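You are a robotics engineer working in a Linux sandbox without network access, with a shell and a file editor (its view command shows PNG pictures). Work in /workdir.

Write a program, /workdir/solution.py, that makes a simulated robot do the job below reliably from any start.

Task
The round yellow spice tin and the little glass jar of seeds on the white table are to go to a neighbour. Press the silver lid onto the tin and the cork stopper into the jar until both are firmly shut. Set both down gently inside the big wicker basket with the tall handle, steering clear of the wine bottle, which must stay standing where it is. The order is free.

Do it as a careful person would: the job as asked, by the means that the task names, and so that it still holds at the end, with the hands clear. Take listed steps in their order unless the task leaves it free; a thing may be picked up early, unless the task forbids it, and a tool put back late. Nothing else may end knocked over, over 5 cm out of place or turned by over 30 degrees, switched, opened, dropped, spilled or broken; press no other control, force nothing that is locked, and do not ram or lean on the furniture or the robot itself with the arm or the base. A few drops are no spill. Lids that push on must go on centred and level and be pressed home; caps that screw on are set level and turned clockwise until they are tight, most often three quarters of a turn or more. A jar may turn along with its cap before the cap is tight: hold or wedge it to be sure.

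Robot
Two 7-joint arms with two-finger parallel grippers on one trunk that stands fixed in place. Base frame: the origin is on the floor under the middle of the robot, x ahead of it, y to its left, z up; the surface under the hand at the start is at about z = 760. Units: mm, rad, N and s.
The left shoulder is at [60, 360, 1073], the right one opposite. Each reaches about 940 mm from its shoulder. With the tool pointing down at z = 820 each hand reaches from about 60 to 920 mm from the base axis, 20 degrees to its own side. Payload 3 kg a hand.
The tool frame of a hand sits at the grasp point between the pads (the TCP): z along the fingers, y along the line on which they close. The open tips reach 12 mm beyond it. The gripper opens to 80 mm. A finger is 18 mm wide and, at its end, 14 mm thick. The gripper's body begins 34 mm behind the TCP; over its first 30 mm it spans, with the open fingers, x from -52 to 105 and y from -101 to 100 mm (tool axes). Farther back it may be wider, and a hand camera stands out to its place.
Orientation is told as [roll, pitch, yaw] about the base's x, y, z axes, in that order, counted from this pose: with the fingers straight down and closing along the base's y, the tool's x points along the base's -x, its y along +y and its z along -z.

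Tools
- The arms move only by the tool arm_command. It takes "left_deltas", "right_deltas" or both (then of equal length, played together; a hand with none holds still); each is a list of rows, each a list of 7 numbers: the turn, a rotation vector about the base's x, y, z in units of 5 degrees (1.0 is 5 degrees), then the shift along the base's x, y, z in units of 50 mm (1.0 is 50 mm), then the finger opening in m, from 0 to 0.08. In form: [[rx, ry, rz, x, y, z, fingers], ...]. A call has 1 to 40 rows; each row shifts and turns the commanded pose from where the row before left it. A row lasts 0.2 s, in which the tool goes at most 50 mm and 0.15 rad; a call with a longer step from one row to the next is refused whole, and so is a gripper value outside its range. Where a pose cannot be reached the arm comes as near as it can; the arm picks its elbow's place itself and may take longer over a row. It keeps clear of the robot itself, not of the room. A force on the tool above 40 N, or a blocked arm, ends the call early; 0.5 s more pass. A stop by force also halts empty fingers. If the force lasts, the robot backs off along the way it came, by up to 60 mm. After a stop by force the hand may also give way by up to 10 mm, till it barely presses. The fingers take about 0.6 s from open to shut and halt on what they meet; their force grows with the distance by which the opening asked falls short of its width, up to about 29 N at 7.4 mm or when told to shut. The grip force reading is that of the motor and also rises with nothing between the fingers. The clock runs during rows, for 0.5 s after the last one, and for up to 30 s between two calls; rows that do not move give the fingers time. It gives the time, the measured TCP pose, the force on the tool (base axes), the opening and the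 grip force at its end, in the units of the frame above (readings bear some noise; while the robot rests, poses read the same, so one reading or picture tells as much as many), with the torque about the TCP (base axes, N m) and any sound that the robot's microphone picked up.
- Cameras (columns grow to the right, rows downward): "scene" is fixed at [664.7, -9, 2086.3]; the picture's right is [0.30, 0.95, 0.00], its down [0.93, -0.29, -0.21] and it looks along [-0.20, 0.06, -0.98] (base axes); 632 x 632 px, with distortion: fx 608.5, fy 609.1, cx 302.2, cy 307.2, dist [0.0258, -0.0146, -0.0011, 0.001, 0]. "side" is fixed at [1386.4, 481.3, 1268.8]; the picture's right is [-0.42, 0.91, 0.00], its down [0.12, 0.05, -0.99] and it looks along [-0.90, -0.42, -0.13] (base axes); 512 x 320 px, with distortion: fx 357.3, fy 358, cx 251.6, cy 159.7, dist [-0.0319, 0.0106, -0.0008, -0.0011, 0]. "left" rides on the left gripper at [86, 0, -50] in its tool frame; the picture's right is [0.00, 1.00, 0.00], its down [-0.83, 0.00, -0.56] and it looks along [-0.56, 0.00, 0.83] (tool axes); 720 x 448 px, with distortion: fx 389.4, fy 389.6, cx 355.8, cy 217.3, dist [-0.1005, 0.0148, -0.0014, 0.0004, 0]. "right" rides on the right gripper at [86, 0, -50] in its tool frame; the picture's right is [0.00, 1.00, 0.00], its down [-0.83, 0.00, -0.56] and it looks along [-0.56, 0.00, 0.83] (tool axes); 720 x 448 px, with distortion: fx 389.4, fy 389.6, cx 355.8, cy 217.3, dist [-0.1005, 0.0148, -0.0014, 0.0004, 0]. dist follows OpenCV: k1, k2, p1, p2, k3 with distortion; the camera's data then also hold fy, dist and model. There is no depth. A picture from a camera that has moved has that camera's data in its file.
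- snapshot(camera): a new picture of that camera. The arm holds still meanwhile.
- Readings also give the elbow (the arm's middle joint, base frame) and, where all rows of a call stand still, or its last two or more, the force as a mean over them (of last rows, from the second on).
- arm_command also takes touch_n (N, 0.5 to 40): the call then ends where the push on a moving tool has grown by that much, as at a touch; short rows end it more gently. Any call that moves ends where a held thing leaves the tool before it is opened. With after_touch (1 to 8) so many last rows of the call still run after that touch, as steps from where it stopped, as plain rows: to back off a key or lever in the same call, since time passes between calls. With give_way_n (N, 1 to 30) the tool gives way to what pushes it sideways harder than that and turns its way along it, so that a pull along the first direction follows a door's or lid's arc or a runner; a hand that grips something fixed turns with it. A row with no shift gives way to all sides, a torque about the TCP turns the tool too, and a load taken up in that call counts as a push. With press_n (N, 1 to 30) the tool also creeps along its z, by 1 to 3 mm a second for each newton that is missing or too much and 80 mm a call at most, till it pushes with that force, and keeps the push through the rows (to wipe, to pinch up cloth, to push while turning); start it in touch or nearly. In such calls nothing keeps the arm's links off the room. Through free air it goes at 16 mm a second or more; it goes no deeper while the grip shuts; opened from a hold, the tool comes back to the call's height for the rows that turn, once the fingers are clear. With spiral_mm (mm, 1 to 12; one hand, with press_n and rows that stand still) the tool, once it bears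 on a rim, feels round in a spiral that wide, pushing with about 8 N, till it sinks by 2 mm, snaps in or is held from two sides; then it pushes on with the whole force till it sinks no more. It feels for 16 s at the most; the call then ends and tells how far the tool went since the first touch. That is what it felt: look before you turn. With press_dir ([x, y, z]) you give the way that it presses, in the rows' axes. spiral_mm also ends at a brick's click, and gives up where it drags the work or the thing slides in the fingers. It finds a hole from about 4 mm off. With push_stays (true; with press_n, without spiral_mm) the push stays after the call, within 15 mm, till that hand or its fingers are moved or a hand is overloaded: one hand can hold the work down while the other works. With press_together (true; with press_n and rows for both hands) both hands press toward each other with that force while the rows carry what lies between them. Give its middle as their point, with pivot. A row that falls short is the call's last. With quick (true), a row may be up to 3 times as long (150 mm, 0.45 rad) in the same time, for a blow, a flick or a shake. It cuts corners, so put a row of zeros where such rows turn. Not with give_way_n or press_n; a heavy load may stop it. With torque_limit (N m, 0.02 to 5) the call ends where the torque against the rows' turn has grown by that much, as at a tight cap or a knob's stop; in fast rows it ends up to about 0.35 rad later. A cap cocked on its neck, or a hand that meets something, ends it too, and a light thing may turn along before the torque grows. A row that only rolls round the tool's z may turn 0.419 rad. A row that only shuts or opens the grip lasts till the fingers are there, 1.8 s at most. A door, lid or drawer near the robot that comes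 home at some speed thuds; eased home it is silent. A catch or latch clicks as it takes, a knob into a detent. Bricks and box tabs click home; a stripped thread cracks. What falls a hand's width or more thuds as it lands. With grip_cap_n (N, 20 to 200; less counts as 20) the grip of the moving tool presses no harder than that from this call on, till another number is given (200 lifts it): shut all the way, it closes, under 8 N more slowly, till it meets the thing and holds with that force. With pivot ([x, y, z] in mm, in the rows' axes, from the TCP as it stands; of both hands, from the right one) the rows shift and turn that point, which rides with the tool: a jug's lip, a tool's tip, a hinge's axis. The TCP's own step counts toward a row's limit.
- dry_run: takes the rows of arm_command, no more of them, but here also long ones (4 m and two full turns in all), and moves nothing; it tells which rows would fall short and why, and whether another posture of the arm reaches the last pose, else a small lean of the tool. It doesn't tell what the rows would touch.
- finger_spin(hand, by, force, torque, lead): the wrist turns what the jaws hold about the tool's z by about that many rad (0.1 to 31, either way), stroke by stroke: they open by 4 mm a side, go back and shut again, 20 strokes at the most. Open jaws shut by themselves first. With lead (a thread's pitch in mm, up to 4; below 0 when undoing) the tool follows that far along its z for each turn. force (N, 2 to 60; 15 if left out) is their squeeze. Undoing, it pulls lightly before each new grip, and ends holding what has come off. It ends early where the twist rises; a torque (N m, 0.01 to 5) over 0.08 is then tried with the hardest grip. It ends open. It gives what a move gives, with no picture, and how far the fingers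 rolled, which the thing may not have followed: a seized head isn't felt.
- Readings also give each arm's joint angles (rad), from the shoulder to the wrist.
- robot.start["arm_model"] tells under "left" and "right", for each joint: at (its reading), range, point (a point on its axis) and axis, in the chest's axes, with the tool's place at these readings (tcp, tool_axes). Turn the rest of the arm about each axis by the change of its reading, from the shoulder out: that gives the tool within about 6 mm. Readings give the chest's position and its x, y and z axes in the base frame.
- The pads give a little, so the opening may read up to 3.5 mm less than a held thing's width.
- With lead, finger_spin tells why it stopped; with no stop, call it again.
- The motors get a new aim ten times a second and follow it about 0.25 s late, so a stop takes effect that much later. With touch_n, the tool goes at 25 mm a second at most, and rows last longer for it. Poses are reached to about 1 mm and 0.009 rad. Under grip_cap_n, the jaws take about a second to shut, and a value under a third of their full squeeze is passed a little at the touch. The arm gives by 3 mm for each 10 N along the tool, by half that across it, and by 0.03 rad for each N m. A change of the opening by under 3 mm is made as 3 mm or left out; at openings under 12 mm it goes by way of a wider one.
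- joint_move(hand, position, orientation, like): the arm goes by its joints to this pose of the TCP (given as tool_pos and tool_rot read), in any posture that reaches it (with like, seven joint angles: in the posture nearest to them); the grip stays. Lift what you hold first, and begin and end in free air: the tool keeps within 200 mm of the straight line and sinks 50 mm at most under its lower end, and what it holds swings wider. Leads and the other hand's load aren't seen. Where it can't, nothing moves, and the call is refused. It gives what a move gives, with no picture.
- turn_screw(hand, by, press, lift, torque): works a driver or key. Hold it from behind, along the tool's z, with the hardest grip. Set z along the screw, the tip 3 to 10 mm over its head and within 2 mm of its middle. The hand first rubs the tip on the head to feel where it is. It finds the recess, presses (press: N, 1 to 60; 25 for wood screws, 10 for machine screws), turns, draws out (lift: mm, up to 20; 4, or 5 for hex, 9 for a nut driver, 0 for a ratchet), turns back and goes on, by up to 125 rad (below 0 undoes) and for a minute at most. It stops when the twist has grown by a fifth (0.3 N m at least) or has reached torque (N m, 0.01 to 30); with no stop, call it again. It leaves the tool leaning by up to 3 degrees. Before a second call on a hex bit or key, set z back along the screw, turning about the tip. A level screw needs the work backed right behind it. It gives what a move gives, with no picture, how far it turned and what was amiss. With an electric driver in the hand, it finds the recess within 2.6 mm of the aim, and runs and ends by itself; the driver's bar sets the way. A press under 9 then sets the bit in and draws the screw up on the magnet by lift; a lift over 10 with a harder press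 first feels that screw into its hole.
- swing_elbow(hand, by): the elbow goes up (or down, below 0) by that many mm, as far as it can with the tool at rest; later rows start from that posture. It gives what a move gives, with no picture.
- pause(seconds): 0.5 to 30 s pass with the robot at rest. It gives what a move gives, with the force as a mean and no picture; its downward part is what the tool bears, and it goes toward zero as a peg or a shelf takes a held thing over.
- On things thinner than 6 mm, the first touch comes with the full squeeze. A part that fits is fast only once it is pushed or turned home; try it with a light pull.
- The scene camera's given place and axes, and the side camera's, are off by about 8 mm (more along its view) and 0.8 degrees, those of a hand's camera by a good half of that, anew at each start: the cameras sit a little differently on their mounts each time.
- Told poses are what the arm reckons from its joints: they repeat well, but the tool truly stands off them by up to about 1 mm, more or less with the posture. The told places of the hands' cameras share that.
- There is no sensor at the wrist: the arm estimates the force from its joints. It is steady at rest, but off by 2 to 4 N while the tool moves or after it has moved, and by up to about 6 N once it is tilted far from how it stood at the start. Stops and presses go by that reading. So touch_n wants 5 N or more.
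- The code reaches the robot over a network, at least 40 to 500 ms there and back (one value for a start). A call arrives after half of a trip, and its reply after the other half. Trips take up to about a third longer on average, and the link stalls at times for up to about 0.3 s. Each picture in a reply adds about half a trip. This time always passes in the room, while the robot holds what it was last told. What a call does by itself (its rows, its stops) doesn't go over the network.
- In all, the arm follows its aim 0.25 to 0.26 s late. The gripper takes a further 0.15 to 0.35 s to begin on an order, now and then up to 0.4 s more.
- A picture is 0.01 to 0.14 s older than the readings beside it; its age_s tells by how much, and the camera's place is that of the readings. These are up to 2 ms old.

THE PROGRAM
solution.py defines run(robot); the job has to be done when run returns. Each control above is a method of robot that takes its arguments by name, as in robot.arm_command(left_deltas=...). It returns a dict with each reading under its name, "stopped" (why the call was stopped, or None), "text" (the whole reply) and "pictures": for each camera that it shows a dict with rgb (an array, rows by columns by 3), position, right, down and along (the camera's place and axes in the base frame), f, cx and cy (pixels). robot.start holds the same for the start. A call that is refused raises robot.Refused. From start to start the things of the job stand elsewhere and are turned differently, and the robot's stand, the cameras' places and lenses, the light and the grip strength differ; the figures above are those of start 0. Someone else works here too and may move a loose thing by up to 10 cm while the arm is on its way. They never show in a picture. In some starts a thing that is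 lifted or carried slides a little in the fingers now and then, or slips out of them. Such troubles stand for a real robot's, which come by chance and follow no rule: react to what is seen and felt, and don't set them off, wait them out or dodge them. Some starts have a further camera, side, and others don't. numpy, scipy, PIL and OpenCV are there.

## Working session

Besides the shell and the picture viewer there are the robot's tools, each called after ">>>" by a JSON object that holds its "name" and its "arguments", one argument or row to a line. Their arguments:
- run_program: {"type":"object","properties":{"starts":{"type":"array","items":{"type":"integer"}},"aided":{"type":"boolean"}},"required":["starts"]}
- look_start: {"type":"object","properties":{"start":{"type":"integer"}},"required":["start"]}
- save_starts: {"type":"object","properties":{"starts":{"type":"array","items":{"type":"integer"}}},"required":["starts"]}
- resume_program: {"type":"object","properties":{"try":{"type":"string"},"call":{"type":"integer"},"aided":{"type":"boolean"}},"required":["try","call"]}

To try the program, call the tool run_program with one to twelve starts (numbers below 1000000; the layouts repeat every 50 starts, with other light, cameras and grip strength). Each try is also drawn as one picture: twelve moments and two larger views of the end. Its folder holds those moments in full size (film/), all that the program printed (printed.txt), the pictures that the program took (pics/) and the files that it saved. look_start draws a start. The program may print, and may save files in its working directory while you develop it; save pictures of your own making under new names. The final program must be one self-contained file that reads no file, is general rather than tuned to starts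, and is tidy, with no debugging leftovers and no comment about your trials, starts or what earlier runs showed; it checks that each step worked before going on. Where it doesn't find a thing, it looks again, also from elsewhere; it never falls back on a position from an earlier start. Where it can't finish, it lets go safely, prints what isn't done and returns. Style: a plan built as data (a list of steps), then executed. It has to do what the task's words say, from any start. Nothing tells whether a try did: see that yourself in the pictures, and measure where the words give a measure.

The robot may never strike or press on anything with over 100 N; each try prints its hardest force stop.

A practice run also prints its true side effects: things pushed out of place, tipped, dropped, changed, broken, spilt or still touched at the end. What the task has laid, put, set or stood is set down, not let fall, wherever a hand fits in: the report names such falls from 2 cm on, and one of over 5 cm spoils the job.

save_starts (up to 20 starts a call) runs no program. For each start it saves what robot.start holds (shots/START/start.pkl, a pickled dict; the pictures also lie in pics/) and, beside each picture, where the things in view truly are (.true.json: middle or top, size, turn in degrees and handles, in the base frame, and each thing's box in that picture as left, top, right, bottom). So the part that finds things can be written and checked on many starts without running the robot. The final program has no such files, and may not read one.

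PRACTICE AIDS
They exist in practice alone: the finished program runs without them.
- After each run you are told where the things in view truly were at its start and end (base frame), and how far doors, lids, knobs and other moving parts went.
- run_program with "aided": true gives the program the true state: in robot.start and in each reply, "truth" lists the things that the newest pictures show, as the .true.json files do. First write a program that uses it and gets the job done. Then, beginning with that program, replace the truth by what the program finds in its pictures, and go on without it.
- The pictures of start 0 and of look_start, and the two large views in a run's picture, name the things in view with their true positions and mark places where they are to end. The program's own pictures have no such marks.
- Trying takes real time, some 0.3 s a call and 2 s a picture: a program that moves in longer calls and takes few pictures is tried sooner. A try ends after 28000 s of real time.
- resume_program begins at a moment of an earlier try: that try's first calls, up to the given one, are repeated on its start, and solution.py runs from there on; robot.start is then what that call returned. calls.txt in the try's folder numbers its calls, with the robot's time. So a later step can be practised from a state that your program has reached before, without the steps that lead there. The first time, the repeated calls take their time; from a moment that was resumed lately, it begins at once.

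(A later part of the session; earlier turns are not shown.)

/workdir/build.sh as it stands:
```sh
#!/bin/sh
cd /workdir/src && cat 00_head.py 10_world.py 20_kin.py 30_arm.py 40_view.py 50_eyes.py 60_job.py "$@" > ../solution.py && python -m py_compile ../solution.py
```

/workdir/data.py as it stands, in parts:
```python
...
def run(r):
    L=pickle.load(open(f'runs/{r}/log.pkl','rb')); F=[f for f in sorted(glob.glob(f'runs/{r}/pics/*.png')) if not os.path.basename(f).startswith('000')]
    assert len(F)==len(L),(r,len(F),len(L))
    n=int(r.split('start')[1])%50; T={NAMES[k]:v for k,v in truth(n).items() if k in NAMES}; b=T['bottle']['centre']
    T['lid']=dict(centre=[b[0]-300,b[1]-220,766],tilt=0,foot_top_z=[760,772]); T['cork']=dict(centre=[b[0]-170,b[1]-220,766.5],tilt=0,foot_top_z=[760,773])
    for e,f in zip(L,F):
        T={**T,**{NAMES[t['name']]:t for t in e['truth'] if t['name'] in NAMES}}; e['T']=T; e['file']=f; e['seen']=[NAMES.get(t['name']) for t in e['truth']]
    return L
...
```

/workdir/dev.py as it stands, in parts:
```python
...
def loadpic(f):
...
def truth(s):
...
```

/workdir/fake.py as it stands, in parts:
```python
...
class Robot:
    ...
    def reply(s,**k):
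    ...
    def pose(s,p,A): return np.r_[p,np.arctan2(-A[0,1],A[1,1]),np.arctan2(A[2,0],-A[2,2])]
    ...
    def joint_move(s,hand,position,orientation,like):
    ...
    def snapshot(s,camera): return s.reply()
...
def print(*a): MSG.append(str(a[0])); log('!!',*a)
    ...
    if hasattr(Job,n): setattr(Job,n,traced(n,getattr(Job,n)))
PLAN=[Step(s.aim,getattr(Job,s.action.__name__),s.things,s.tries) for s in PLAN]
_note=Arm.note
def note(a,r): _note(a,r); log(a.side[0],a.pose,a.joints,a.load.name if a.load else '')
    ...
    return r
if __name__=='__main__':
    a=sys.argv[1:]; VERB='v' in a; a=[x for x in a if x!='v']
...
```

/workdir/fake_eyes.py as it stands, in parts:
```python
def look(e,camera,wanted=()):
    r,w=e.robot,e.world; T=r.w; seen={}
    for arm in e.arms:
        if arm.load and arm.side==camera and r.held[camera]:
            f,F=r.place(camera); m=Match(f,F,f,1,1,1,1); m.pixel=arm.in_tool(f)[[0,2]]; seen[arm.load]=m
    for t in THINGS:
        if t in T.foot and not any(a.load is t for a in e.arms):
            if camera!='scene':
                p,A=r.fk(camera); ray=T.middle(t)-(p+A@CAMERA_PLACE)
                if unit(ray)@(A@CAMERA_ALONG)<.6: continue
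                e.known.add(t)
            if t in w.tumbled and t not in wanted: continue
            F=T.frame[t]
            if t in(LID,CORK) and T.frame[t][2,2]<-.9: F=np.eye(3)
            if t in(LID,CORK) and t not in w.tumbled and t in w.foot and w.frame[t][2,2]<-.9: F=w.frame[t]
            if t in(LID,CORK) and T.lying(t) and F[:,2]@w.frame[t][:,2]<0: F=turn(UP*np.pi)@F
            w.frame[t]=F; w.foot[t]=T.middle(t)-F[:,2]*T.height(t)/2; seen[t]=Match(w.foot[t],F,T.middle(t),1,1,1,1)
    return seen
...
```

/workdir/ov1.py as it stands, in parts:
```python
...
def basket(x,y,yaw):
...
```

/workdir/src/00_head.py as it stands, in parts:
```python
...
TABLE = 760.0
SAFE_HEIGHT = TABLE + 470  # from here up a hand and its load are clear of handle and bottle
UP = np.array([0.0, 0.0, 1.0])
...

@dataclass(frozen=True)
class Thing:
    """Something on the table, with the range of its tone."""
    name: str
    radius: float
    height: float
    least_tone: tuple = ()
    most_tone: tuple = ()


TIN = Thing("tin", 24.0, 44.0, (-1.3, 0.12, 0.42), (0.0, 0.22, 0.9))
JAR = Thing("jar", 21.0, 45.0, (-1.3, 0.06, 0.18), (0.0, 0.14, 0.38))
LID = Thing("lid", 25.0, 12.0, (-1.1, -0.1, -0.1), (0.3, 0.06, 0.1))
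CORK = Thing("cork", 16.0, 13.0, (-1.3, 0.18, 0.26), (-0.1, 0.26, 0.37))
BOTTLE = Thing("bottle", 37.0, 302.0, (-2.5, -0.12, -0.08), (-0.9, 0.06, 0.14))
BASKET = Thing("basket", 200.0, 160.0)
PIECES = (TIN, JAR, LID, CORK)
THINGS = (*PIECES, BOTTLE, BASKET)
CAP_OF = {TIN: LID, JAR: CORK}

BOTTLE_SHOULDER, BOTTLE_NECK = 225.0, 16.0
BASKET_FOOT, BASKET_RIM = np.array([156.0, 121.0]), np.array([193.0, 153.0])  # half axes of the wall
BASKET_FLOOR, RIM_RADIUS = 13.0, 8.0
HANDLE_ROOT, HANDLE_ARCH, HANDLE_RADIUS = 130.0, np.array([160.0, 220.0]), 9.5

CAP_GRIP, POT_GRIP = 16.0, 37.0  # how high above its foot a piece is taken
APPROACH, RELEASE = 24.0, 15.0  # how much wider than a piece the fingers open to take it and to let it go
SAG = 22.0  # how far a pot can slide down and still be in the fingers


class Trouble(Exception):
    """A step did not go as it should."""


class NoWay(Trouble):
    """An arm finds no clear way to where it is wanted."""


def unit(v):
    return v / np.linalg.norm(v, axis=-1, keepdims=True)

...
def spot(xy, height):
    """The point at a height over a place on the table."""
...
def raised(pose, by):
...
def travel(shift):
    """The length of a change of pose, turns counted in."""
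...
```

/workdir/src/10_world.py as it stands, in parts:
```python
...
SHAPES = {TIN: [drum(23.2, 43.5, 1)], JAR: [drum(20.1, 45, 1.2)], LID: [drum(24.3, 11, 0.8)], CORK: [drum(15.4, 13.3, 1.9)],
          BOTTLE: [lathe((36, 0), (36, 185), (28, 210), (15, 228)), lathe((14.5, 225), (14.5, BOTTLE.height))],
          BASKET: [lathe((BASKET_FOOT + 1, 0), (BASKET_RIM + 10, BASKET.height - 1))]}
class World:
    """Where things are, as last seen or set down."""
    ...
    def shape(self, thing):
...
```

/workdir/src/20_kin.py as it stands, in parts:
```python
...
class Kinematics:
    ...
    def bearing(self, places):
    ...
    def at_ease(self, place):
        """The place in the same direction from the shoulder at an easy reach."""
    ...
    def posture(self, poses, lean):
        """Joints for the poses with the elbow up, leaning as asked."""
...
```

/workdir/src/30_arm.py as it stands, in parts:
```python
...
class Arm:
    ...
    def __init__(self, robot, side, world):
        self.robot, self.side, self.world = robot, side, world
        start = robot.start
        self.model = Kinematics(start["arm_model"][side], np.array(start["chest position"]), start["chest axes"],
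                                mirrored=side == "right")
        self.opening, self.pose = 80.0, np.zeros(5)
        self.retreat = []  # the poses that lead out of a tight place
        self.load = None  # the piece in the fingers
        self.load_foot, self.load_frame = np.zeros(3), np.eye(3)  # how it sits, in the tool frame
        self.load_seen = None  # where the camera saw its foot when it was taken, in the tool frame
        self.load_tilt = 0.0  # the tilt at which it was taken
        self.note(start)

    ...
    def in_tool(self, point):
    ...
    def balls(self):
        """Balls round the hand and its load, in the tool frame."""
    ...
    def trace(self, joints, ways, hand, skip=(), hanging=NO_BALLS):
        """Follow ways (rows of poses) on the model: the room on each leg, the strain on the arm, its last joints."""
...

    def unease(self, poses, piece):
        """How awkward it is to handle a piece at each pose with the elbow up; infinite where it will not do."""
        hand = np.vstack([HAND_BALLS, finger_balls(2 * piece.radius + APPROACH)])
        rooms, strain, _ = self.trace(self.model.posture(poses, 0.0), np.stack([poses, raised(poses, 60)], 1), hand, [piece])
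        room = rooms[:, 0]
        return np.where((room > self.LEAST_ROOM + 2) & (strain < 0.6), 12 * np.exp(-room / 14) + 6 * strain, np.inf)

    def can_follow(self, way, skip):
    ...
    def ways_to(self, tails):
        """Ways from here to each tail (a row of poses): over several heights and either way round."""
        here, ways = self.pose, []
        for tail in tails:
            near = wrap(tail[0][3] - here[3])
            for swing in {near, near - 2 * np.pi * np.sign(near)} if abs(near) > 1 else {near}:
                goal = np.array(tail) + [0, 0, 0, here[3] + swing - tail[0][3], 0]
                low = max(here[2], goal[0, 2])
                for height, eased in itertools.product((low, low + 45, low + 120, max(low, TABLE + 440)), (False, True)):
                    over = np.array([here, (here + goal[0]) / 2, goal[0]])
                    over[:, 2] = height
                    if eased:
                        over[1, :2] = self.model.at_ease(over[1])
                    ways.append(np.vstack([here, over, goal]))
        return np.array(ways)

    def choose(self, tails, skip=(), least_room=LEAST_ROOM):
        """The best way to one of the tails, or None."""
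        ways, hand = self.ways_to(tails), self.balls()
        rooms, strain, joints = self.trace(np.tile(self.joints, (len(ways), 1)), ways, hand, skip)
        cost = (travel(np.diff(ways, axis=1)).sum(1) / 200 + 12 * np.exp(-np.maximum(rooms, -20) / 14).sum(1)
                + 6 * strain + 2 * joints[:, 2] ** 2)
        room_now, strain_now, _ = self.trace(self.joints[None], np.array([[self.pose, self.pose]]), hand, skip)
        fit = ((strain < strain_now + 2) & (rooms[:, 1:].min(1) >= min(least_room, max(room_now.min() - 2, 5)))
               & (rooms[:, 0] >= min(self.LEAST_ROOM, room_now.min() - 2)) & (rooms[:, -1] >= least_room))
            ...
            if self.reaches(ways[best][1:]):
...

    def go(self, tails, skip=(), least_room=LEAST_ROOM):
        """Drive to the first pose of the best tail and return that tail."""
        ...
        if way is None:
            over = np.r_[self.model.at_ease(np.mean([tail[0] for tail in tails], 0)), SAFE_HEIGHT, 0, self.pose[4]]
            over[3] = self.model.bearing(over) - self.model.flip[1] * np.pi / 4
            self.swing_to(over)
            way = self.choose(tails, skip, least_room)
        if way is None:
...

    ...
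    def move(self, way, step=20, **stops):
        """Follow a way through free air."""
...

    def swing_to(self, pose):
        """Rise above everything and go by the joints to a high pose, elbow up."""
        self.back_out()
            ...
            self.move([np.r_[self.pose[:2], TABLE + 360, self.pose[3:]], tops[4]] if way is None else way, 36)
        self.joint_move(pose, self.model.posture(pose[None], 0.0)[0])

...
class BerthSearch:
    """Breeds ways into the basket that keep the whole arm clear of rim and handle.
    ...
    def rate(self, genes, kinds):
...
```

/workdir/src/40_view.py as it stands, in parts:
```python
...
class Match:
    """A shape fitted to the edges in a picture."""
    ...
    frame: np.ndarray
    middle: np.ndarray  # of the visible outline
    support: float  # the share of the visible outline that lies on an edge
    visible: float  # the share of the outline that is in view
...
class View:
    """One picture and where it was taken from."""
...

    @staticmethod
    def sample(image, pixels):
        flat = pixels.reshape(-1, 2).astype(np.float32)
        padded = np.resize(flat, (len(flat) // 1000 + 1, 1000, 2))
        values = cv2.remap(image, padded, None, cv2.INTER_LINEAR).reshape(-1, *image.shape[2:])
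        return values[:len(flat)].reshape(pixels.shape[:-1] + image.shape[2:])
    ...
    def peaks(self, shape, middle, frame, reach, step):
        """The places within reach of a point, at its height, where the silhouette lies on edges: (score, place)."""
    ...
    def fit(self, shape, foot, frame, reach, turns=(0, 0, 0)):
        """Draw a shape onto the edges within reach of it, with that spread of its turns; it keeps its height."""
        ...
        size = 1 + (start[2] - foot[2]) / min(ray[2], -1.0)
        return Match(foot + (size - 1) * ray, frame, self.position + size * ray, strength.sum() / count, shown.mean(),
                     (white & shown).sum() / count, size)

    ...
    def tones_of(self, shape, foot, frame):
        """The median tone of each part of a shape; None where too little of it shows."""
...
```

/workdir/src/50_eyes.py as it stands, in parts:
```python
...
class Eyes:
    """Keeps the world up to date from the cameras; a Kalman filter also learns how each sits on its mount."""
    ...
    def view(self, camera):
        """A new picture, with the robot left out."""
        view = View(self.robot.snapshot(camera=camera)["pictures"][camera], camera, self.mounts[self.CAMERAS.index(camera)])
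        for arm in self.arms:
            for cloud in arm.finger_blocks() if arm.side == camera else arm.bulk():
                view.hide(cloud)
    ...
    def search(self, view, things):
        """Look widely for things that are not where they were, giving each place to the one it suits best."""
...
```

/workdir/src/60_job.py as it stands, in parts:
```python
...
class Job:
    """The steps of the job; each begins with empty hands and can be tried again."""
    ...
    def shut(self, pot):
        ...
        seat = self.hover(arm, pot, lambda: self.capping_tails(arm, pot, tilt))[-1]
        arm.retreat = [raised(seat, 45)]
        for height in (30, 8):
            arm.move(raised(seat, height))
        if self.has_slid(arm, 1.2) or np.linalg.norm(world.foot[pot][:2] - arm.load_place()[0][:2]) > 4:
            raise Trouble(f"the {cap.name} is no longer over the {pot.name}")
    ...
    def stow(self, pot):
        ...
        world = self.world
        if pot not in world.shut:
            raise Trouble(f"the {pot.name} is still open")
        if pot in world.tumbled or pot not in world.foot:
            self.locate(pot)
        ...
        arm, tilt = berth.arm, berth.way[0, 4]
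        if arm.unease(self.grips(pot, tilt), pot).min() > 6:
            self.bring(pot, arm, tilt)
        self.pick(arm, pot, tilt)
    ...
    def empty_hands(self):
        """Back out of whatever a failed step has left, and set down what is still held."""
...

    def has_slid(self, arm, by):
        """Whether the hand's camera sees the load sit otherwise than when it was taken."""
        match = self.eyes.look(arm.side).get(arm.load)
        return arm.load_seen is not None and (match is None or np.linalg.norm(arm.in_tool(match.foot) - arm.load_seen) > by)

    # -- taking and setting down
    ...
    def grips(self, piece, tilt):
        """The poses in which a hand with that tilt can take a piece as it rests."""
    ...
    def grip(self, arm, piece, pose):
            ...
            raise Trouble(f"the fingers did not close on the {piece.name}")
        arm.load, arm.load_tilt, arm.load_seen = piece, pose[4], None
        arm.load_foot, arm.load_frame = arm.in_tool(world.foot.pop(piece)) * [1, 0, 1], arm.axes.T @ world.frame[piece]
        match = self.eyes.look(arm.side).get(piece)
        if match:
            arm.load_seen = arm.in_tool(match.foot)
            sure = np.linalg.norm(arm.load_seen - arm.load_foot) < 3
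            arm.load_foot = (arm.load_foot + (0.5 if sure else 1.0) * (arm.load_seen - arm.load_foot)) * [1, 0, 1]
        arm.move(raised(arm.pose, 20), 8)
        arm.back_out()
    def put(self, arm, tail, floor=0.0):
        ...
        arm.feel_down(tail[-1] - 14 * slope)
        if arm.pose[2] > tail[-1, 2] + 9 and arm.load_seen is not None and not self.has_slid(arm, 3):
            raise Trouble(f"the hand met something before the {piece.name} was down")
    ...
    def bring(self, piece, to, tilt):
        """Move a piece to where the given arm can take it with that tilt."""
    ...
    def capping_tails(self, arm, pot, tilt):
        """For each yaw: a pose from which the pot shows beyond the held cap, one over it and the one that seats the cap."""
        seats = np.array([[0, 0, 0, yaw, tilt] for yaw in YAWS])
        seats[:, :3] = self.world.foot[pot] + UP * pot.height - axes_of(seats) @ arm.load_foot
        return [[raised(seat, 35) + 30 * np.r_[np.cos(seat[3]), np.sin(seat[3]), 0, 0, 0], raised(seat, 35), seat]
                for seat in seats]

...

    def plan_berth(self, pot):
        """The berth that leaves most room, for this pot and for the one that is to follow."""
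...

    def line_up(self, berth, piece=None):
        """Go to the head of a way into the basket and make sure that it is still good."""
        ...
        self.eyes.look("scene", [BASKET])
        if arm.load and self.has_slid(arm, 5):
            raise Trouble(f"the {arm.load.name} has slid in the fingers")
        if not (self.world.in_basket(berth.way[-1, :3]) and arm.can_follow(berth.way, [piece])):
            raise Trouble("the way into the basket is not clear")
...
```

```bash
cd /workdir && cat > weak.py <<'EOF'
import sys,re,glob,numpy as np
for f in sorted(sum((glob.glob(f'runs/{a}*/trace.txt') for a in sys.argv[1:]),[])):
    for l in open(f):
        m=re.search(r'LOOK (\d+) (\w+) want (\[.*?\]) (.*) cpu',l)
        if not m: continue
        n=int(m[1]); want=eval(m[3]); items=re.findall(r'(\w+) (\d\.\d\d)(?:\[(.*?)\])?',m[4]); names=[i[0] for i in items]; out=['MISSING '+w for w in want if w not in names]
        for name,sc,e in items:
            e=np.array(e.split(),float) if e else np.zeros(3)
            if n>5 and (np.linalg.norm(e)>(6 if name in('basket','bottle') else 3) or name in want and float(sc)<.7): out.append('%s %s %s'%(name,sc,e))
        if out: print(f.split('/')[1],n,m[2],want if len(want)<3 else '*',out)
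EOF
python weak.py 015 016
```

```text
015_start1 22 right [] ['tin 0.84 [ 0.8  6.7 -1. ]']
016_start0 3 right * ['MISSING tin']
016_start10 11 right [] ['lid 0.66 [-7.2  0.2  6.9]']
016_start10 15 right ['tin'] ['lid 0.74 [-3.2  0.4  2.6]']
016_start10 16 right [] ['lid 0.74 [-3.9 -0.2  3. ]']
016_start10 34 right [] ['tin 0.90 [-2.4  1.7 -1.2]']
016_start10 41 right [] ['jar 0.56 [10.2 -2.  18.2]']
016_start11 3 right * ['MISSING tin']
016_start11 26 scene ['basket'] ['tin 0.76 [-0.3  3.   0. ]']
016_start11 29 right [] ['jar 0.93 [ 1.9  2.4 -0.5]']
016_start11 30 scene ['basket'] ['tin 0.76 [-0.3  3.1  0. ]']
016_start11 31 right [] ['tin 0.77 [-0.2  3.   0. ]']
016_start11 32 right [] ['tin 0.90 [-0.1  3.   0. ]']
016_start11 33 scene [] ['tin 0.77 [-0.3  3.   0. ]']
016_start11 34 scene [] ['tin 0.78 [-0.4  3.1  0. ]']
016_start12 1 scene * ['MISSING tin']
016_start12 3 scene ['tin'] ['MISSING tin']
016_start12 28 scene ['basket'] ['tin 0.84 [-0.4 -3.5  0. ]']
016_start12 39 left [] ['tin 0.66 [ 5.1 -4.1  0.6]']
016_start12 46 right [] ['jar 0.57 [ 0.3 -0.5 20.3]']
016_start2 3 right * ['MISSING tin']
016_start4 9 right [] ['lid 0.69 [3.3 1.3 0. ]']
016_start5 10 right ['lid'] ['lid 0.77 [-0.9  3.9  0. ]']
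016_start5 31 left [] ['tin 0.72 [-3.5  5.9  0. ]']
016_start5 39 left [] ['tin 0.65 [ 6.9 -2.2 -0.3]']
016_start6 35 right [] ['jar 0.48 [ -9.5 -12.3  20.2]']
016_start6 36 right [] ['jar 0.52 [ 2.2 -8.  19. ]']
016_start7 24 right [] ['tin 0.90 [-1.7  3.6 -0. ]']
016_start8 36 right [] ['lid 0.98 [-1.7  3.   0. ]']
016_start8 38 right [] ['jar 0.68 [-0.6  4.6 -0.4]']
016_start8 49 right [] ['jar 0.78 [ 1.2  3.4 -0.5]']
016_start8 51 right [] ['jar 0.75 [-0.8  3.   0.2]']
016_start9 24 right [] ['tin 0.79 [0.  3.6 0.3]']
```

```bash
cd /workdir && cat > lk.py <<'EOF'
# lk.py out cols run:look ... -> montage of the n-th pictures taken
import sys,glob,cv2,numpy as np
def file(spec):
    r,n=spec.split(':'); return sorted(f for f in glob.glob(f'runs/{r}/pics/*.png') if '/000_' not in f)[int(n)-1]
if __name__=='__main__':
    cols=int(sys.argv[2]); ims=[]
    for s in sys.argv[3:]:
        im=cv2.imread(file(s)); k=min(640/im.shape[1],400/im.shape[0]); im=cv2.resize(im,None,fx=k,fy=k,interpolation=cv2.INTER_AREA); c=np.zeros((400,640,3),np.uint8); c[:im.shape[0],:im.shape[1]]=im
        cv2.putText(c,s,(5,15),0,.5,(0,255,255),1); ims.append(c)
    while len(ims)%cols: ims.append(ims[0]*0)
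    cv2.imwrite(sys.argv[1],np.vstack([np.hstack(ims[i:i+cols]) for i in range(0,len(ims),cols)]))
EOF
python lk.py v/a.png 2 016_start4:9 016_start12:1 016_start0:3 016_start11:3 016_start5:31 016_start5:39; sed -n 3,22p runs/016_start12/trace.txt | cut -c1-200
```

```text
 > survey
   t3.0 l [299.3, 680.4, 1280.7, 0.0, 0.0] F [0.3, -2.2, -1.3] w 79.9 0.1   
   t5.4 r [299.9, -640.1, 1279.9, -0.0, 0.0] F [0.4, 0.7, -1.1] w 79.9 0.1   
   LOOK 1 scene want ['tin', 'jar', 'lid', 'cork', 'bottle', 'basket']  basket 0.98[4.9 17.6  0. ]1.0 bottle 0.78[3.8 18.8  0. ] jar 1.00[6.2 23.   0.5] lid 0.98 cork 1.00 cpu 3.6
   LOOK 3 scene want ['tin']  bottle 0.82[3.8 18.8  0. ] basket 0.97[4.9 17.6  0. ]0.8 jar 1.00[6.2 23.   0.5] lid 0.98 cork 1.00 cpu 0.9
   t13.7 r [560.4, -299.7, 1229.5, -0.9, 0.45] F [-0.3, -0.8, -1.9] w 79.9 0.0   
   LOOK 4 right want ['tin']  jar 0.95[-0.8 -1.2  0.5] lid 0.98 bottle 0.53[-0.9 -2.5  0. ] cork 1.00 tin 1.00[-1.2 -1.   0. ] cpu 0.5
   t16.6 r [537.2, -254.8, 1113.9, -0.7, 0.3] F [-0.1, -1.1, -1.3] w 79.9 0.0   
   LOOK 5 right want []  jar 1.00[0.2 0.7 0.5] lid 0.98[1.  -0.1  0. ] cork 1.00[0.1 0.5 0.5] tin 1.00[-0.6  0.5  0. ] cpu 0.1
   t20.6 r [560.4, -308.6, 1017.4, 0.7, 0.3] F [1.1, 0.0, 0.3] w 79.9 0.0   
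   LOOK 6 right want []  lid 0.84[-0.8 -0.2  0. ] tin 0.96[-1.9 -0.7  0. ] jar 0.96[-0.9 -0.4  0.5] cork 1.00[-1.4 -0.8  0.5] cpu 0.1
   t24.3 r [588.0, -300.3, 959.9, 2.09, 0.3] F [0.9, 0.0, 0.4] w 79.9 0.1   
   LOOK 7 right want []  tin 0.98[-1.6  0.2  0. ] cork 1.00[-1.  -0.3  0.5] lid 0.95[-0.5  0.4  0. ] jar 0.97[-0.3 -0.2  0.5] cpu 0.1
   t27.7 r [588.0, -300.0, 1229.9, 2.09, 0.3] F [0.8, 0.8, -0.7] w 79.9 0.0   
   t30.2 r [334.0, 57.5, 1229.8, 1.77, 0.3] F [0.7, 0.6, -1.1] w 79.9 0.0   
 > shut tin
   > capping_tilt tin
   = 0.0
   > pick right lid 0.0
     t32.0 r [334.8, 57.3, 1229.7, 1.77, 0.3] F [0.9, 0.7, -0.6] w 73.9 0.1   
```

View /workdir/v/a.png

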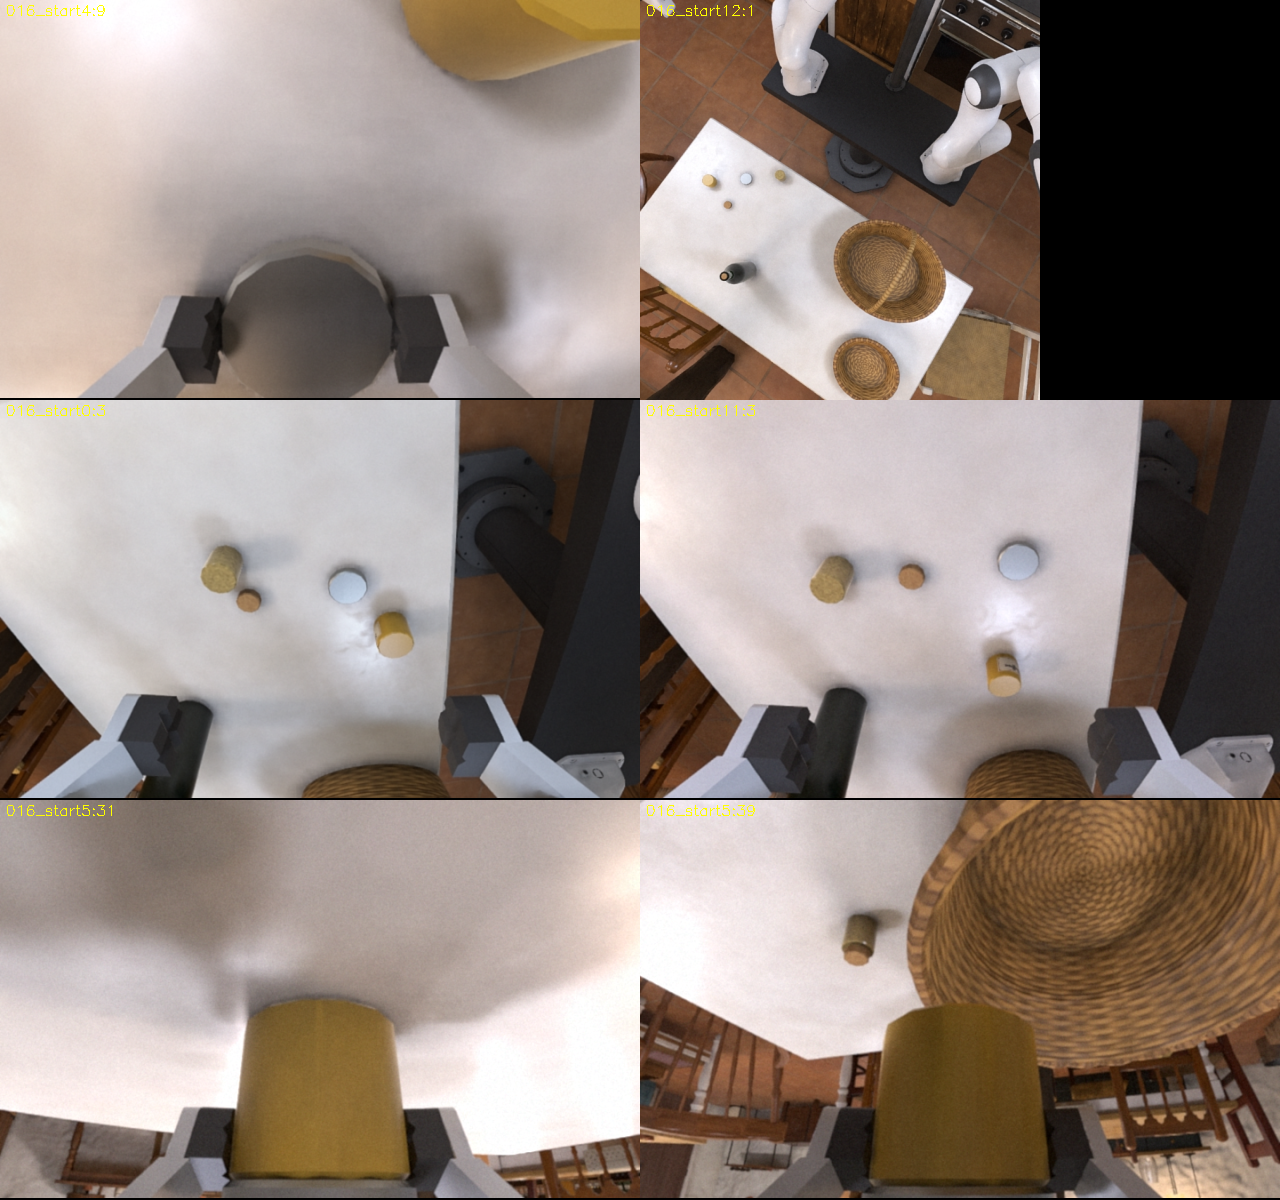

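```bash
cd /workdir && cat > t_m.py <<'EOF'
from dev import *
from lk import file
import sys
exec(''.join(open(f'src/{f}.py').read() for f in ('00_head','10_world','20_kin','30_arm','40_view','50_eyes')))
np.set_printoptions(precision=2,suppress=True,linewidth=220)
for spec in ['016_start12:1','016_start0:3','016_start11:3','016_start2:3']:
    n=int(spec.split('start')[1].split(':')[0]); T=truth(n); f=file(spec); cam=f.split('_')[-1][:-4]
    v=View(loadpic(f),cam,np.zeros(6)); w=World(); e=Eyes(None,w,[]); foot=spot(T['saffron tin']['centre'],0)
    for sc,p in v.peaks(SHAPES[TIN],foot,np.eye(3),30,3)[:2]:
        m=v.fit(SHAPES[TIN],p,np.eye(3),3.6); print(spec,round(sc,2),m.foot-foot,'sup %.2f vis %.2f white %.2f size %.2f'%(m.support,m.visible,m.on_white,m.size),v.tones_of(SHAPES[TIN],m.foot,m.frame),round(e.rate(v,TIN,m,False),2))
EOF
python t_m.py; cat t_col.py | head -30
```

```text
016_start12:1 0.81 [ 4.74 23.37  0.  ] sup 1.00 vis 1.00 white 1.00 size 1.00 [array([-0.12,  0.1 ,  0.26], dtype=float32)] 0.19
016_start0:3 0.83 [ 2.7  -4.04  0.  ] sup 1.00 vis 1.00 white 1.00 size 0.99 [array([-0.16,  0.11,  0.26], dtype=float32)] 0.19
016_start0:3 0.24 [-3.03 34.06  0.  ] sup 0.39 vis 1.00 white 0.75 size 1.00 [array([-0.07,  0.08,  0.13], dtype=float32)] 0.03
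016_start11:3 0.85 [ 2.63 -1.89  0.  ] sup 1.00 vis 1.00 white 1.00 size 1.00 [array([-0.5 ,  0.13,  0.27], dtype=float32)] 0.23
016_start11:3 0.5 [  4.57 -33.34   0.  ] sup 0.52 vis 1.00 white 0.77 size 0.99 [array([-0.51,  0.09,  0.19], dtype=float32)] 0.05
016_start2:3 0.86 [ 2.2  -1.81  0.  ] sup 1.00 vis 1.00 white 1.00 size 0.99 [array([-0.24,  0.11,  0.27], dtype=float32)] 0.22
016_start2:3 0.23 [ 1.31 33.95  0.  ] sup 0.55 vis 1.00 white 0.69 size 1.00 [array([-0.28,  0.09,  0.2 ], dtype=float32)] 0.06
from data import *
R={'tin':(24,44),'jar':(21,45),'lid':(25,12),'cork':(16,13),'bottle':(37,180)}
rows=[]; tiles=[]
for r in runs():
    row=[]
    for e in run(r)[:4]:
        c=loadpic(e['file']); im=c['rgb'].astype(float)
        g=np.stack(np.meshgrid(np.arange(400,800,20),np.arange(-400,100,20),760),-1).reshape(-1,3); uv=proj(c,g).round().astype(int); ok=(uv>=0).all(1)&(uv<im.shape[1::-1]).all(1)
        px=im[uv[ok,1],uv[ok,0]]; wh=np.median(px,0)
        for k,(rad,h) in R.items():
            p=np.array([*e['T'][k]['centre'][:2],760+h/2]); u=proj(c,p)[0]; s=c['f']*max(rad,h/2)*1.9/((p-c['position'])@c['along'])
            t=cv2.getRectSubPix(c['rgb'],(int(2*s),int(2*s)),tuple(map(float,u))); t=cv2.resize(t,(72,72),interpolation=cv2.INTER_CUBIC)
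            row.append(t)
        if e['cam']=='scene': print(r,wh,end=' ')
    print(wh); tiles.append(np.hstack(row))
cv2.imwrite('v/m.png',np.vstack(tiles)[:,:,::-1])
```

```bash
cd /workdir && mkdir -p old/v1 && cp src/*.py old/v1/ && python - <<'EOF'
import re
def sub(f,a,b):
    s=open('src/'+f).read(); assert s.count(a)==1,(f,a,s.count(a)); open('src/'+f,'w').write(s.replace(a,b))
sub('00_head.py','(-1.3, 0.12, 0.42), (0.0, 0.22, 0.9))','(-1.3, 0.09, 0.25), (0.0, 0.22, 0.9))')
# ---- arm
sub('30_arm.py','''        self.load_seen = None  # where the camera saw its foot when it was taken, in the tool frame
''','''        self.load_pixel = None  # where the hand's camera saw it when it was taken
''')
sub('30_arm.py','''        """Ways from here to each tail (a row of poses): over several heights and either way round."""''',
'''        """Ways from here to each tail (a row of poses): level or sloping, straight or bent, and either way round."""''')
sub('30_arm.py','''                low = max(here[2], goal[0, 2])
                for height, eased in itertools.product((low, low + 45, low + 120, max(low, TABLE + 440)), (False, True)):
                    over = np.array([here, (here + goal[0]) / 2, goal[0]])
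                    over[:, 2] = height
''','''                first, last = here[2], goal[0, 2]
                low, mean, high = max(first, last), (first + last) / 2, max(first, last, TABLE + 440)
                profiles = (low, low + 120, high, (first + 50, mean + 50, last + 50), (first, mean + 25, last + 50),
                            (first + 50, high, high), (high, high, last + 50))
                for heights, eased in itertools.product(profiles, (False, True)):
                    over = np.array([here, (here + goal[0]) / 2, goal[0]])
                    over[:, 2] = heights
''')
sub('30_arm.py','''        cost = (travel(np.diff(ways, axis=1)).sum(1) / 200 + 12 * np.exp(-np.maximum(rooms, -20) / 14).sum(1)
                + 6 * strain + 2 * joints[:, 2] ** 2)
''','''        cost = travel(np.diff(ways, axis=1)).sum(1) / 200 + self.awkwardness(rooms, strain) + 2 * joints[:, 2] ** 2
''')
sub('30_arm.py','''        room = rooms[:, 0]
        return np.where((room > self.LEAST_ROOM + 2) & (strain < 0.6), 12 * np.exp(-room / 14) + 6 * strain, np.inf)
''','''        return np.where((rooms[:, 0] > self.LEAST_ROOM + 3) & (strain < 0.6), self.awkwardness(rooms, strain), np.inf)
''')
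sub('30_arm.py','''    def unease(self, poses, piece):''','''    @staticmethod
    def awkwardness(rooms, strain):
        return 12 * np.exp(-np.maximum(rooms, -20) / 14).sum(1) + 6 * strain

    def unease(self, poses, piece):''')
sub('30_arm.py','''    def go(self, tails, skip=(), least_room=LEAST_ROOM):''','''    def entry(self, tails, skip):
        """The high pose and the posture from which one of the tails is best reached, found by tracing them backward."""
        ways, leans = [], []
        for tail, eased, lean in itertools.product(tails, (False, True), (-0.5, -0.25, 0.0, 0.25, 0.5)):
            head = tail[0]
            top = np.r_[self.model.at_ease(head) if eased else head[:2], max(SAFE_HEIGHT, head[2]), head[3:]]
            ways.append([*tail[::-1], raised(head, 50), top])
            leans.append(lean)
        ways, leans = np.array(ways), np.array(leans)
        rooms, strain, joints = self.trace(self.model.posture(ways[:, 0], leans), ways, self.balls(), skip)
        best = (self.awkwardness(rooms, strain) + 4 * leans ** 2).argmin()
        if strain[best] > 2 or rooms[best].min() < self.LEAST_ROOM:
            raise NoWay(f"the {self.side} arm does not reach its goal")
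        return ways[best, -1], joints[best]

    def go(self, tails, skip=(), least_room=LEAST_ROOM):''')
sub('30_arm.py','''            over = np.r_[self.model.at_ease(np.mean([tail[0] for tail in tails], 0)), SAFE_HEIGHT, 0, self.pose[4]]
            over[3] = self.model.bearing(over) - self.model.flip[1] * np.pi / 4
            self.swing_to(over)
''','''            self.swing_to(*self.entry(tails, skip))
''')
sub('30_arm.py','''    def swing_to(self, pose):
        """Rise above everything and go by the joints to a high pose, elbow up."""''','''    def swing_to(self, pose, joints=None):
        """Rise above everything and go by the joints to a high pose, in that posture or with the elbow up."""''')
sub('30_arm.py','''        self.joint_move(pose, self.model.posture(pose[None], 0.0)[0])''','''        self.joint_move(pose, self.model.posture(pose[None], 0.0)[0] if joints is None else joints)''')
# ---- view / eyes
sub('40_view.py','''    middle: np.ndarray  # of the visible outline
''','''    middle: np.ndarray  # of the outline
    pixel: np.ndarray  # where that lies in the picture
''')
sub('40_view.py','''        return Match(foot + (size - 1) * ray, frame, self.position + size * ray, strength.sum() / count, shown.mean(),
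                     (white & shown).sum() / count, size)''','''        return Match(foot + (size - 1) * ray, frame, self.position + size * ray, pixels.mean(0), strength.sum() / count,
                     shown.mean(), (white & shown).sum() / count, size)''')
sub('50_eyes.py','''        view = View(self.robot.snapshot(camera=camera)["pictures"][camera], camera, self.mounts[self.CAMERAS.index(camera)])
        for arm in self.arms:
''','''        reply = self.robot.snapshot(camera=camera)
        view = View(reply["pictures"][camera], camera, self.mounts[self.CAMERAS.index(camera)])
        for arm in self.arms:
            arm.note(reply)
''')
# ---- job
sub('60_job.py','''    def has_slid(self, arm, by):
        """Whether the hand's camera sees the load sit otherwise than when it was taken."""
        match = self.eyes.look(arm.side).get(arm.load)
        return arm.load_seen is not None and (match is None or np.linalg.norm(arm.in_tool(match.foot) - arm.load_seen) > by)
''','''    def has_slid(self, arm):
        """Whether the hand's camera sees the load sit otherwise than when it was taken."""
        match = self.eyes.look(arm.side).get(arm.load)
        return arm.load_pixel is not None and (match is None or np.linalg.norm(match.pixel - arm.load_pixel) > 5)
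''')
sub('60_job.py','self.has_slid(arm, 1.2)','self.has_slid(arm)')
sub('60_job.py','arm.load_seen is not None and not self.has_slid(arm, 3)','arm.load_pixel is not None and not self.has_slid(arm)')
sub('60_job.py','''        if arm.load and self.has_slid(arm, 5):
            raise Trouble(f"the {arm.load.name} has slid in the fingers")
''','')
sub('60_job.py','''        arm.load, arm.load_tilt, arm.load_seen = piece, pose[4], None
''','''        arm.load, arm.load_tilt = piece, pose[4]
''')
sub('60_job.py','''        if match:
            arm.load_seen = arm.in_tool(match.foot)
            sure = np.linalg.norm(arm.load_seen - arm.load_foot) < 3
            arm.load_foot = (arm.load_foot + (0.5 if sure else 1.0) * (arm.load_seen - arm.load_foot)) * [1, 0, 1]
''','''        arm.load_pixel = match and match.pixel
        if match and piece not in CAP_OF:
            arm.load_foot = (arm.load_foot + arm.in_tool(match.foot)) / 2 * [1, 0, 1]
''')
sub('60_job.py','''        """For each yaw: a pose from which the pot shows beyond the held cap, one over it and the one that seats the cap."""''',
'''        """For each yaw: a pose from which the pot shows under the held cap, and the one that seats the cap."""''')
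sub('60_job.py','''        return [[raised(seat, 35) + 30 * np.r_[np.cos(seat[3]), np.sin(seat[3]), 0, 0, 0], raised(seat, 35), seat]
                for seat in seats]''','''        return [[raised(seat, 50), seat] for seat in seats]''')
sub('60_job.py','''        arm.retreat = [raised(seat, 45)]
        for height in (30, 8):
            arm.move(raised(seat, height))
''','''        arm.retreat = [raised(seat, 50)]
        arm.move(raised(seat, 9), 12)
''')
sub('60_job.py','''        if arm.unease(self.grips(pot, tilt), pot).min() > 6:
            self.bring(pot, arm, tilt)''','''        if not self.within_reach(pot, berth):
            self.bring(pot, arm, tilt)''')
s=open('src/60_job.py').read()
a=s.index('    def plan_berth'); b=s.index('    def line_up')
s=s[:a]+'''    def within_reach(self, pot, berth):
        """Whether a pot can be taken, where it stands, with the arm and the tilt that a berth asks for."""
        return np.isfinite(berth.arm.unease(self.grips(pot, berth.way[0, 4]), pot).min())

    def plan_berth(self, pot):
        """A berth that leaves room, also for the pot that is to follow, and needs no handing over if possible."""
        world, place, options = self.world, self.world.foot[pot], []
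        later = [other for other in world.shut - self.stowed if other is not pot]
        for arm, inward in itertools.product(self.arms, (0.07, 0.15) if later else (0.0, 0.02)):
            berth = BerthSearch(arm, pot, inward).best(self.chance)
            world.foot[pot] = berth.way[-1, :3] - UP * POT_GRIP
            rooms = [berth.room] + [BerthSearch(arm, other).best(self.chance).room for other in later]
            world.foot[pot] = place
            options.append((min(*rooms, 18) - (0 if self.within_reach(pot, berth) else 5), berth))
            if options[-1][0] >= 17:
                break
        return max(options, key=lambda option: option[0])[1]

'''+s[b:]
a=s.index('@dataclass(frozen=True)\nclass Step')
s=s[:a]+'''@dataclass(frozen=True)
class Step:
    aim: str
    action: object
    pot: Thing = None
    tries: int = 10


PLAN = [
    Step("find the things on the table", Job.survey, tries=3),
    Step("press the lid onto the tin", Job.shut, TIN),
    Step("press the cork into the jar", Job.shut, JAR),
    Step("set the tin down in the basket", Job.stow, TIN),
    Step("set the jar down in the basket", Job.stow, JAR),
    Step("see that the tin stands shut in the basket", Job.confirm, TIN, 4),
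    Step("see that the jar stands shut in the basket", Job.confirm, JAR, 4),
    Step("take the hands clear", Job.withdraw, tries=4),
]


def attempt(robot, job, step):
    """Try a step till it works, each time with empty hands, and tell whether it did."""
    for _ in range(step.tries):
        try:
            job.empty_hands()
            step.action(job, *filter(None, [step.pot]))
            return True
        except (Trouble, robot.Refused) as trouble:
            print(f"{step.aim}: {trouble}")
    return False


def run(robot):
    job, undone = Job(robot), []
    for step in PLAN:
        blocked = step.pot and any(earlier.pot in (None, step.pot) for earlier in undone)
        if blocked or not attempt(robot, job, step):
            undone.append(step)
    print("Not done: " + "; ".join(step.aim for step in undone) if undone else "Both are shut and stand in the basket.")
'''
open('src/60_job.py','w').write(s)
sub('60_job.py','''        if pot not in world.shut:
            raise Trouble(f"the {pot.name} is still open")
''','')
EOF
sed -i 's/s\.things,s\.tries/s.pot,s.tries/' fake.py src/harness.py
sed -i 's/m=Match(f,F,f,1,1,1,1); m.pixel=arm.in_tool(f)\[\[0,2\]\]/m=Match(f,F,f,3*arm.in_tool(f)[[0,2]],1,1,1,1)/; s/T.middle(t),1,1,1,1/T.middle(t),0,1,1,1,1/' fake_eyes.py
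cat > ff.sh <<'EOF'
#!/bin/bash
# ff.sh first last [seed slip shove]
export OMP_NUM_THREADS=1 OPENBLAS_NUM_THREADS=1; a=$1; b=$2; shift 2
python fake.py "range($a,$b+1,2)" "$@" > /tmp/a.txt 2>&1 & python fake.py "range($a+1,$b+1,2)" "$@" > /tmp/b.txt 2>&1; wait; cat /tmp/a.txt /tmp/b.txt | cut -c1-420
EOF
chmod +x ff.sh; ./ff.sh 0 39
```

```text
Still running in the background as job /tmp/bash_jobs.1000/6d13d98a3803 (pid 4712).
```

```bash
cat /tmp/bash_jobs.1000/6d13d98a3803/stdout /tmp/bash_jobs.1000/6d13d98a3803/stderr
```

```text
0 0 ok  t136 cpu17 carries 4 high 18 room 18  r23 r19 |  
2 0 ok  t140 cpu19 carries 4 high 22 room 16  r20 r17 |  
4 0 ok  t183 cpu29 carries 5 high 20 room 16  r25 r18 |  
6 0 ok  t156 cpu30 carries 4 high 23 room 13  l22 r13 |  
8 0 ok  t131 cpu13 carries 4 high 13 room 19  r29 r25 |  
10 0 ok  t140 cpu13 carries 4 high 23 room 18  r24 r18 |  
12 0 ok  t163 cpu33 carries 5 high 19 room 17  l26 l17 |  
14 0 ok  t130 cpu14 carries 4 high 15 room 17  r26 r18 |  
16 0 ok  t156 cpu25 carries 4 high 30 room 18  l22 l21 |  
18 0 ok  t134 cpu14 carries 4 high 18 room 22  r30 r24 |  
20 0 ok  t160 cpu26 carries 4 high 33 room 18  l26 l19 |  
22 0 ok  t143 cpu15 carries 4 high 21 room 22  r29 r22 |  
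24 0 ok  t141 cpu14 carries 4 high 19 room 25  r28 r26 |  
26 0 ok  t135 cpu13 carries 4 high 14 room 18  r26 r18 |  
28 0 ok  t137 cpu30 carries 4 high 20 room 15  r20 r16 |  
30 0 ok  t148 cpu31 carries 4 high 23 room 13  l25 l15 |  
32 0 ok  t142 cpu13 carries 4 high 23 room 16  r25 r18 |  
34 0 ok  t162 cpu24 carries 4 high 35 room 10  l21 l20 |  
36 0 ok  t138 cpu14 carries 4 high 21 room 17  r25 r18 |  
38 0 ok  t133 cpu12 carries 4 high 16 room 22  r27 r21 |  
1 0 ok  t133 cpu15 carries 4 high 18 room 20  r28 r21 |  
3 0 ok  t146 cpu30 carries 4 high 23 room 14  r20 r14 |  
5 0 ok  t150 cpu32 carries 4 high 22 room 14  r24 l15 |  
7 0 ok  t129 cpu13 carries 4 high 15 room 21  r27 r22 |  
9 0 ok  t134 cpu14 carries 4 high 15 room 18  r28 r18 |  
11 0 ok  t134 cpu13 carries 4 high 17 room 23  r29 r25 |  
13 0 ok  t163 cpu30 carries 4 high 36 room 13  l21 l19 |  
15 0 ok  t369 cpu105 carries 10 high 109 room -8 (305, 'left', array([ 528.,  207., 1097.])) l25 l24 l24 l25 l25 l16 l17 | the way into the basket is not clear / the way into the basket is not clear / the way into the basket is not clear / the way into the basket is not clear / the way into the basket is not clear 
17 0 ok  t178 cpu40 carries 5 high 37 room 14  l24 l17 l16 | the way into the basket is not clear 
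19 0 ok  t156 cpu21 carries 4 high 22 room -27 (87, 'left', array([ 531.,  147., 1052.])) l25 r24 |  
21 0 ok  t274 cpu51 carries 7 high 80 room 11  l23 l18 l18 l17 l16 | the way into the basket is not clear / the way into the basket is not clear / the way into the basket is not clear 
23 0 ok  t155 cpu19 carries 4 high 23 room 21  l28 r22 |  
25 0 ok  t184 cpu30 carries 5 high 25 room 15  l26 l16 |  
27 0 ok  t141 cpu12 carries 4 high 21 room 19  r29 r19 |  
29 0 ok  t178 cpu33 carries 5 high 20 room 16  l27 l16 |  
31 0 ok  t147 cpu29 carries 4 high 24 room 17  l25 l18 |  
33 0 ok  t145 cpu18 carries 4 high 18 room 19  r29 l19 |  
35 0 ok  t139 cpu14 carries 4 high 18 room 18  r29 r19 |  
37 0 ok  t152 cpu21 carries 4 high 19 room 16  l23 r18 |  
39 0 ok  t158 cpu31 carries 4 high 23 room 14  l21 r13 |  
```

```bash
cd /workdir && export OMP_NUM_THREADS=1 OPENBLAS_NUM_THREADS=1; (python fake.py '[19]' v 2>&1 | cut -c1-150 | grep -A28 -m1 'BERTH' > /tmp/a.txt & python fake.py '[17]' v 2>&1 | cut -c1-150 | grep -B22 -m1 '!! ' > /tmp/b.txt; wait; cat /tmp/a.txt /tmp/b.txt)
```

```text
   BERTH left 24.7 [[631.21, 295.15, 1060.0, 1.09, 0.42], [595.46, 180.88, 810.0, 1.09, 0.42]]
   > pick left tin 0.42
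     l [ 300.  680. 1280.    0.   -0.] [-0.93 -0.47 -0.    2.01 -0.    1.6  -0.93] 
     r [ 703.   -150.   1230.      1.75    0.  ] [ 0.22  0.46  0.15  1.02 -0.07  1.66 -1.4 ] 
     r [ 300. -640. 1280.    0.   -0.] [-0.86 -0.56 -0.    2.08 -0.    1.62 -0.86] 
     l [ 516.   -340.    882.      1.75    0.42] [ 0.48  1.19  0.82  1.11 -0.77  0.74 -3.29] 
     l [ 516.   -340.    841.      1.75    0.42] [ 0.5   1.26  0.8   1.08 -0.79  0.69 -3.3 ] 
     l [ 516.   -340.    797.      1.75    0.42] [ 0.53  1.34  0.77  1.03 -0.8   0.65 -3.31] 
     l [ 516.   -340.    797.      1.75    0.42] [ 0.53  1.34  0.77  1.03 -0.8   0.65 -3.31] 
     l [ 516.   -340.    817.      1.75    0.42] [ 0.52  1.3   0.78  1.06 -0.8   0.67 -3.31] tin
     l [ 516.   -340.    882.      1.75    0.42] [ 0.48  1.19  0.82  1.11 -0.77  0.74 -3.29] tin
   > line_up 
     l [ 332.79  -58.94 1230.      1.75    0.42] [-1.17  0.66  2.33  2.2  -0.44  1.03 -3.21] tin
     l [ 556.57  303.61 1230.      1.09    0.42] [-0.02 -0.07 -0.02  1.74  0.36  1.68  1.05] tin
     l [ 631.21  295.15 1060.      1.09    0.42] [-0.    0.2   0.    1.82  0.38  1.34  0.95] tin
     l [ 631.21  295.15 1060.      1.09    0.42] [-0.42  0.22  0.45  1.83  0.29  1.31  1.01] tin
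     l [ 631.21  295.15 1060.      1.09    0.42] [-0.85  0.32  0.94  1.84  0.14  1.28  1.12] tin
     l [ 631.21  295.15 1060.      1.09    0.42] [-1.12  0.56  1.31  1.84 -0.14  1.28  1.32] tin
   > put left  13.0
     l [602.48 194.24 840.     1.09   0.42] [-0.75  0.81  0.98  2.06 -0.36  0.77  1.48] tin
     l [595.47 180.91 810.     1.09   0.42] [-0.69  0.85  0.92  2.06 -0.4   0.7   1.51] tin
     l [595.06 180.13 810.     1.09   0.42] [-0.69  0.85  0.92  2.06 -0.4   0.7   1.51] tin
     l [595.06 180.13 810.     1.09   0.42] [-0.69  0.85  0.92  2.06 -0.4   0.7   1.51] 
     l [605.99 200.93 855.     1.09   0.42] [-0.77  0.79  1.    2.05 -0.35  0.8   1.47] 
   l [ 631.21  295.15 1060.      1.09    0.42] [-1.12  0.56  1.31  1.84 -0.14  1.28  1.32] 
 > stow jar
   > plan_berth jar
   BERTH right 24.0 [[646.15, 6.09, 1060.0, -0.84, 0.28], [616.49, 116.83, 810.0, -0.84, 0.28]]
   > pick right jar 0.28
     l [ 538.32  323.38 1060.     -0.76    0.44] [ 0.87  0.04 -0.7   2.03 -0.22  1.46 -0.53] tin
   > put left  13.0
     l [479.96 458.65 840.    -0.76   0.44] [ 0.66  0.33 -0.77  2.43 -0.16  0.77 -0.74] tin
     l [470.18 467.93 810.    -0.76   0.44] [ 0.62  0.41 -0.73  2.45 -0.11  0.68 -0.77] tin
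     l [469.68 468.41 810.    -0.76   0.44] [ 0.62  0.4  -0.73  2.46 -0.11  0.67 -0.77] tin
     l [469.68 468.41 810.    -0.76   0.44] [ 0.62  0.4  -0.73  2.46 -0.11  0.67 -0.77] 
     l [484.67 454.18 855.    -0.76   0.44] [ 0.68  0.29 -0.78  2.42 -0.18  0.81 -0.73] 
   l [ 538.32  323.38 1060.     -0.76    0.44] [ 0.89  0.04 -0.73  2.03 -0.22  1.46 -0.53] 
 > stow jar
   > plan_berth jar
   BERTH left 17.4 [[541.4, 352.23, 1060.0, 5.57, 0.0], [513.79, 424.94, 810.0, 5.57, 0.0]]
   > pick left jar 0.0
     l [ 538.32  323.38 1060.     -0.76    0.44] [ 0.89  0.04 -0.73  2.03 -0.22  1.46 -0.53] 
     l [ 365.   -197.    882.     -1.05   -0.  ] [ 1.31  0.51 -0.25  1.88  0.18  0.77 -0.09] 
     l [ 365.   -197.    841.     -1.05   -0.  ] [ 1.29  0.59 -0.23  1.88  0.2   0.69 -0.11] 
     l [ 365.   -197.    797.     -1.05   -0.  ] [ 1.28  0.68 -0.21  1.86  0.23  0.62 -0.12] 
     l [ 365.   -197.    797.     -1.05   -0.  ] [ 1.28  0.68 -0.21  1.86  0.23  0.62 -0.12] 
     l [ 365.   -197.    817.     -1.05   -0.  ] [ 1.28  0.64 -0.22  1.87  0.22  0.66 -0.12] jar
     l [ 365.   -197.    882.     -1.05   -0.  ] [ 1.31  0.51 -0.25  1.88  0.18  0.77 -0.09] jar
   > line_up 
     l [ 541.4   352.23 1060.     -0.72   -0.  ] [ 0.87 -0.27 -0.81  2.3  -0.23  1.04 -0.52] jar
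     l [ 541.4   352.23 1060.     -0.72   -0.  ] [ 1.1  -0.36 -1.02  2.29 -0.35  1.07 -0.43] jar
 !! set the jar down in the basket: the way into the basket is not clear
```

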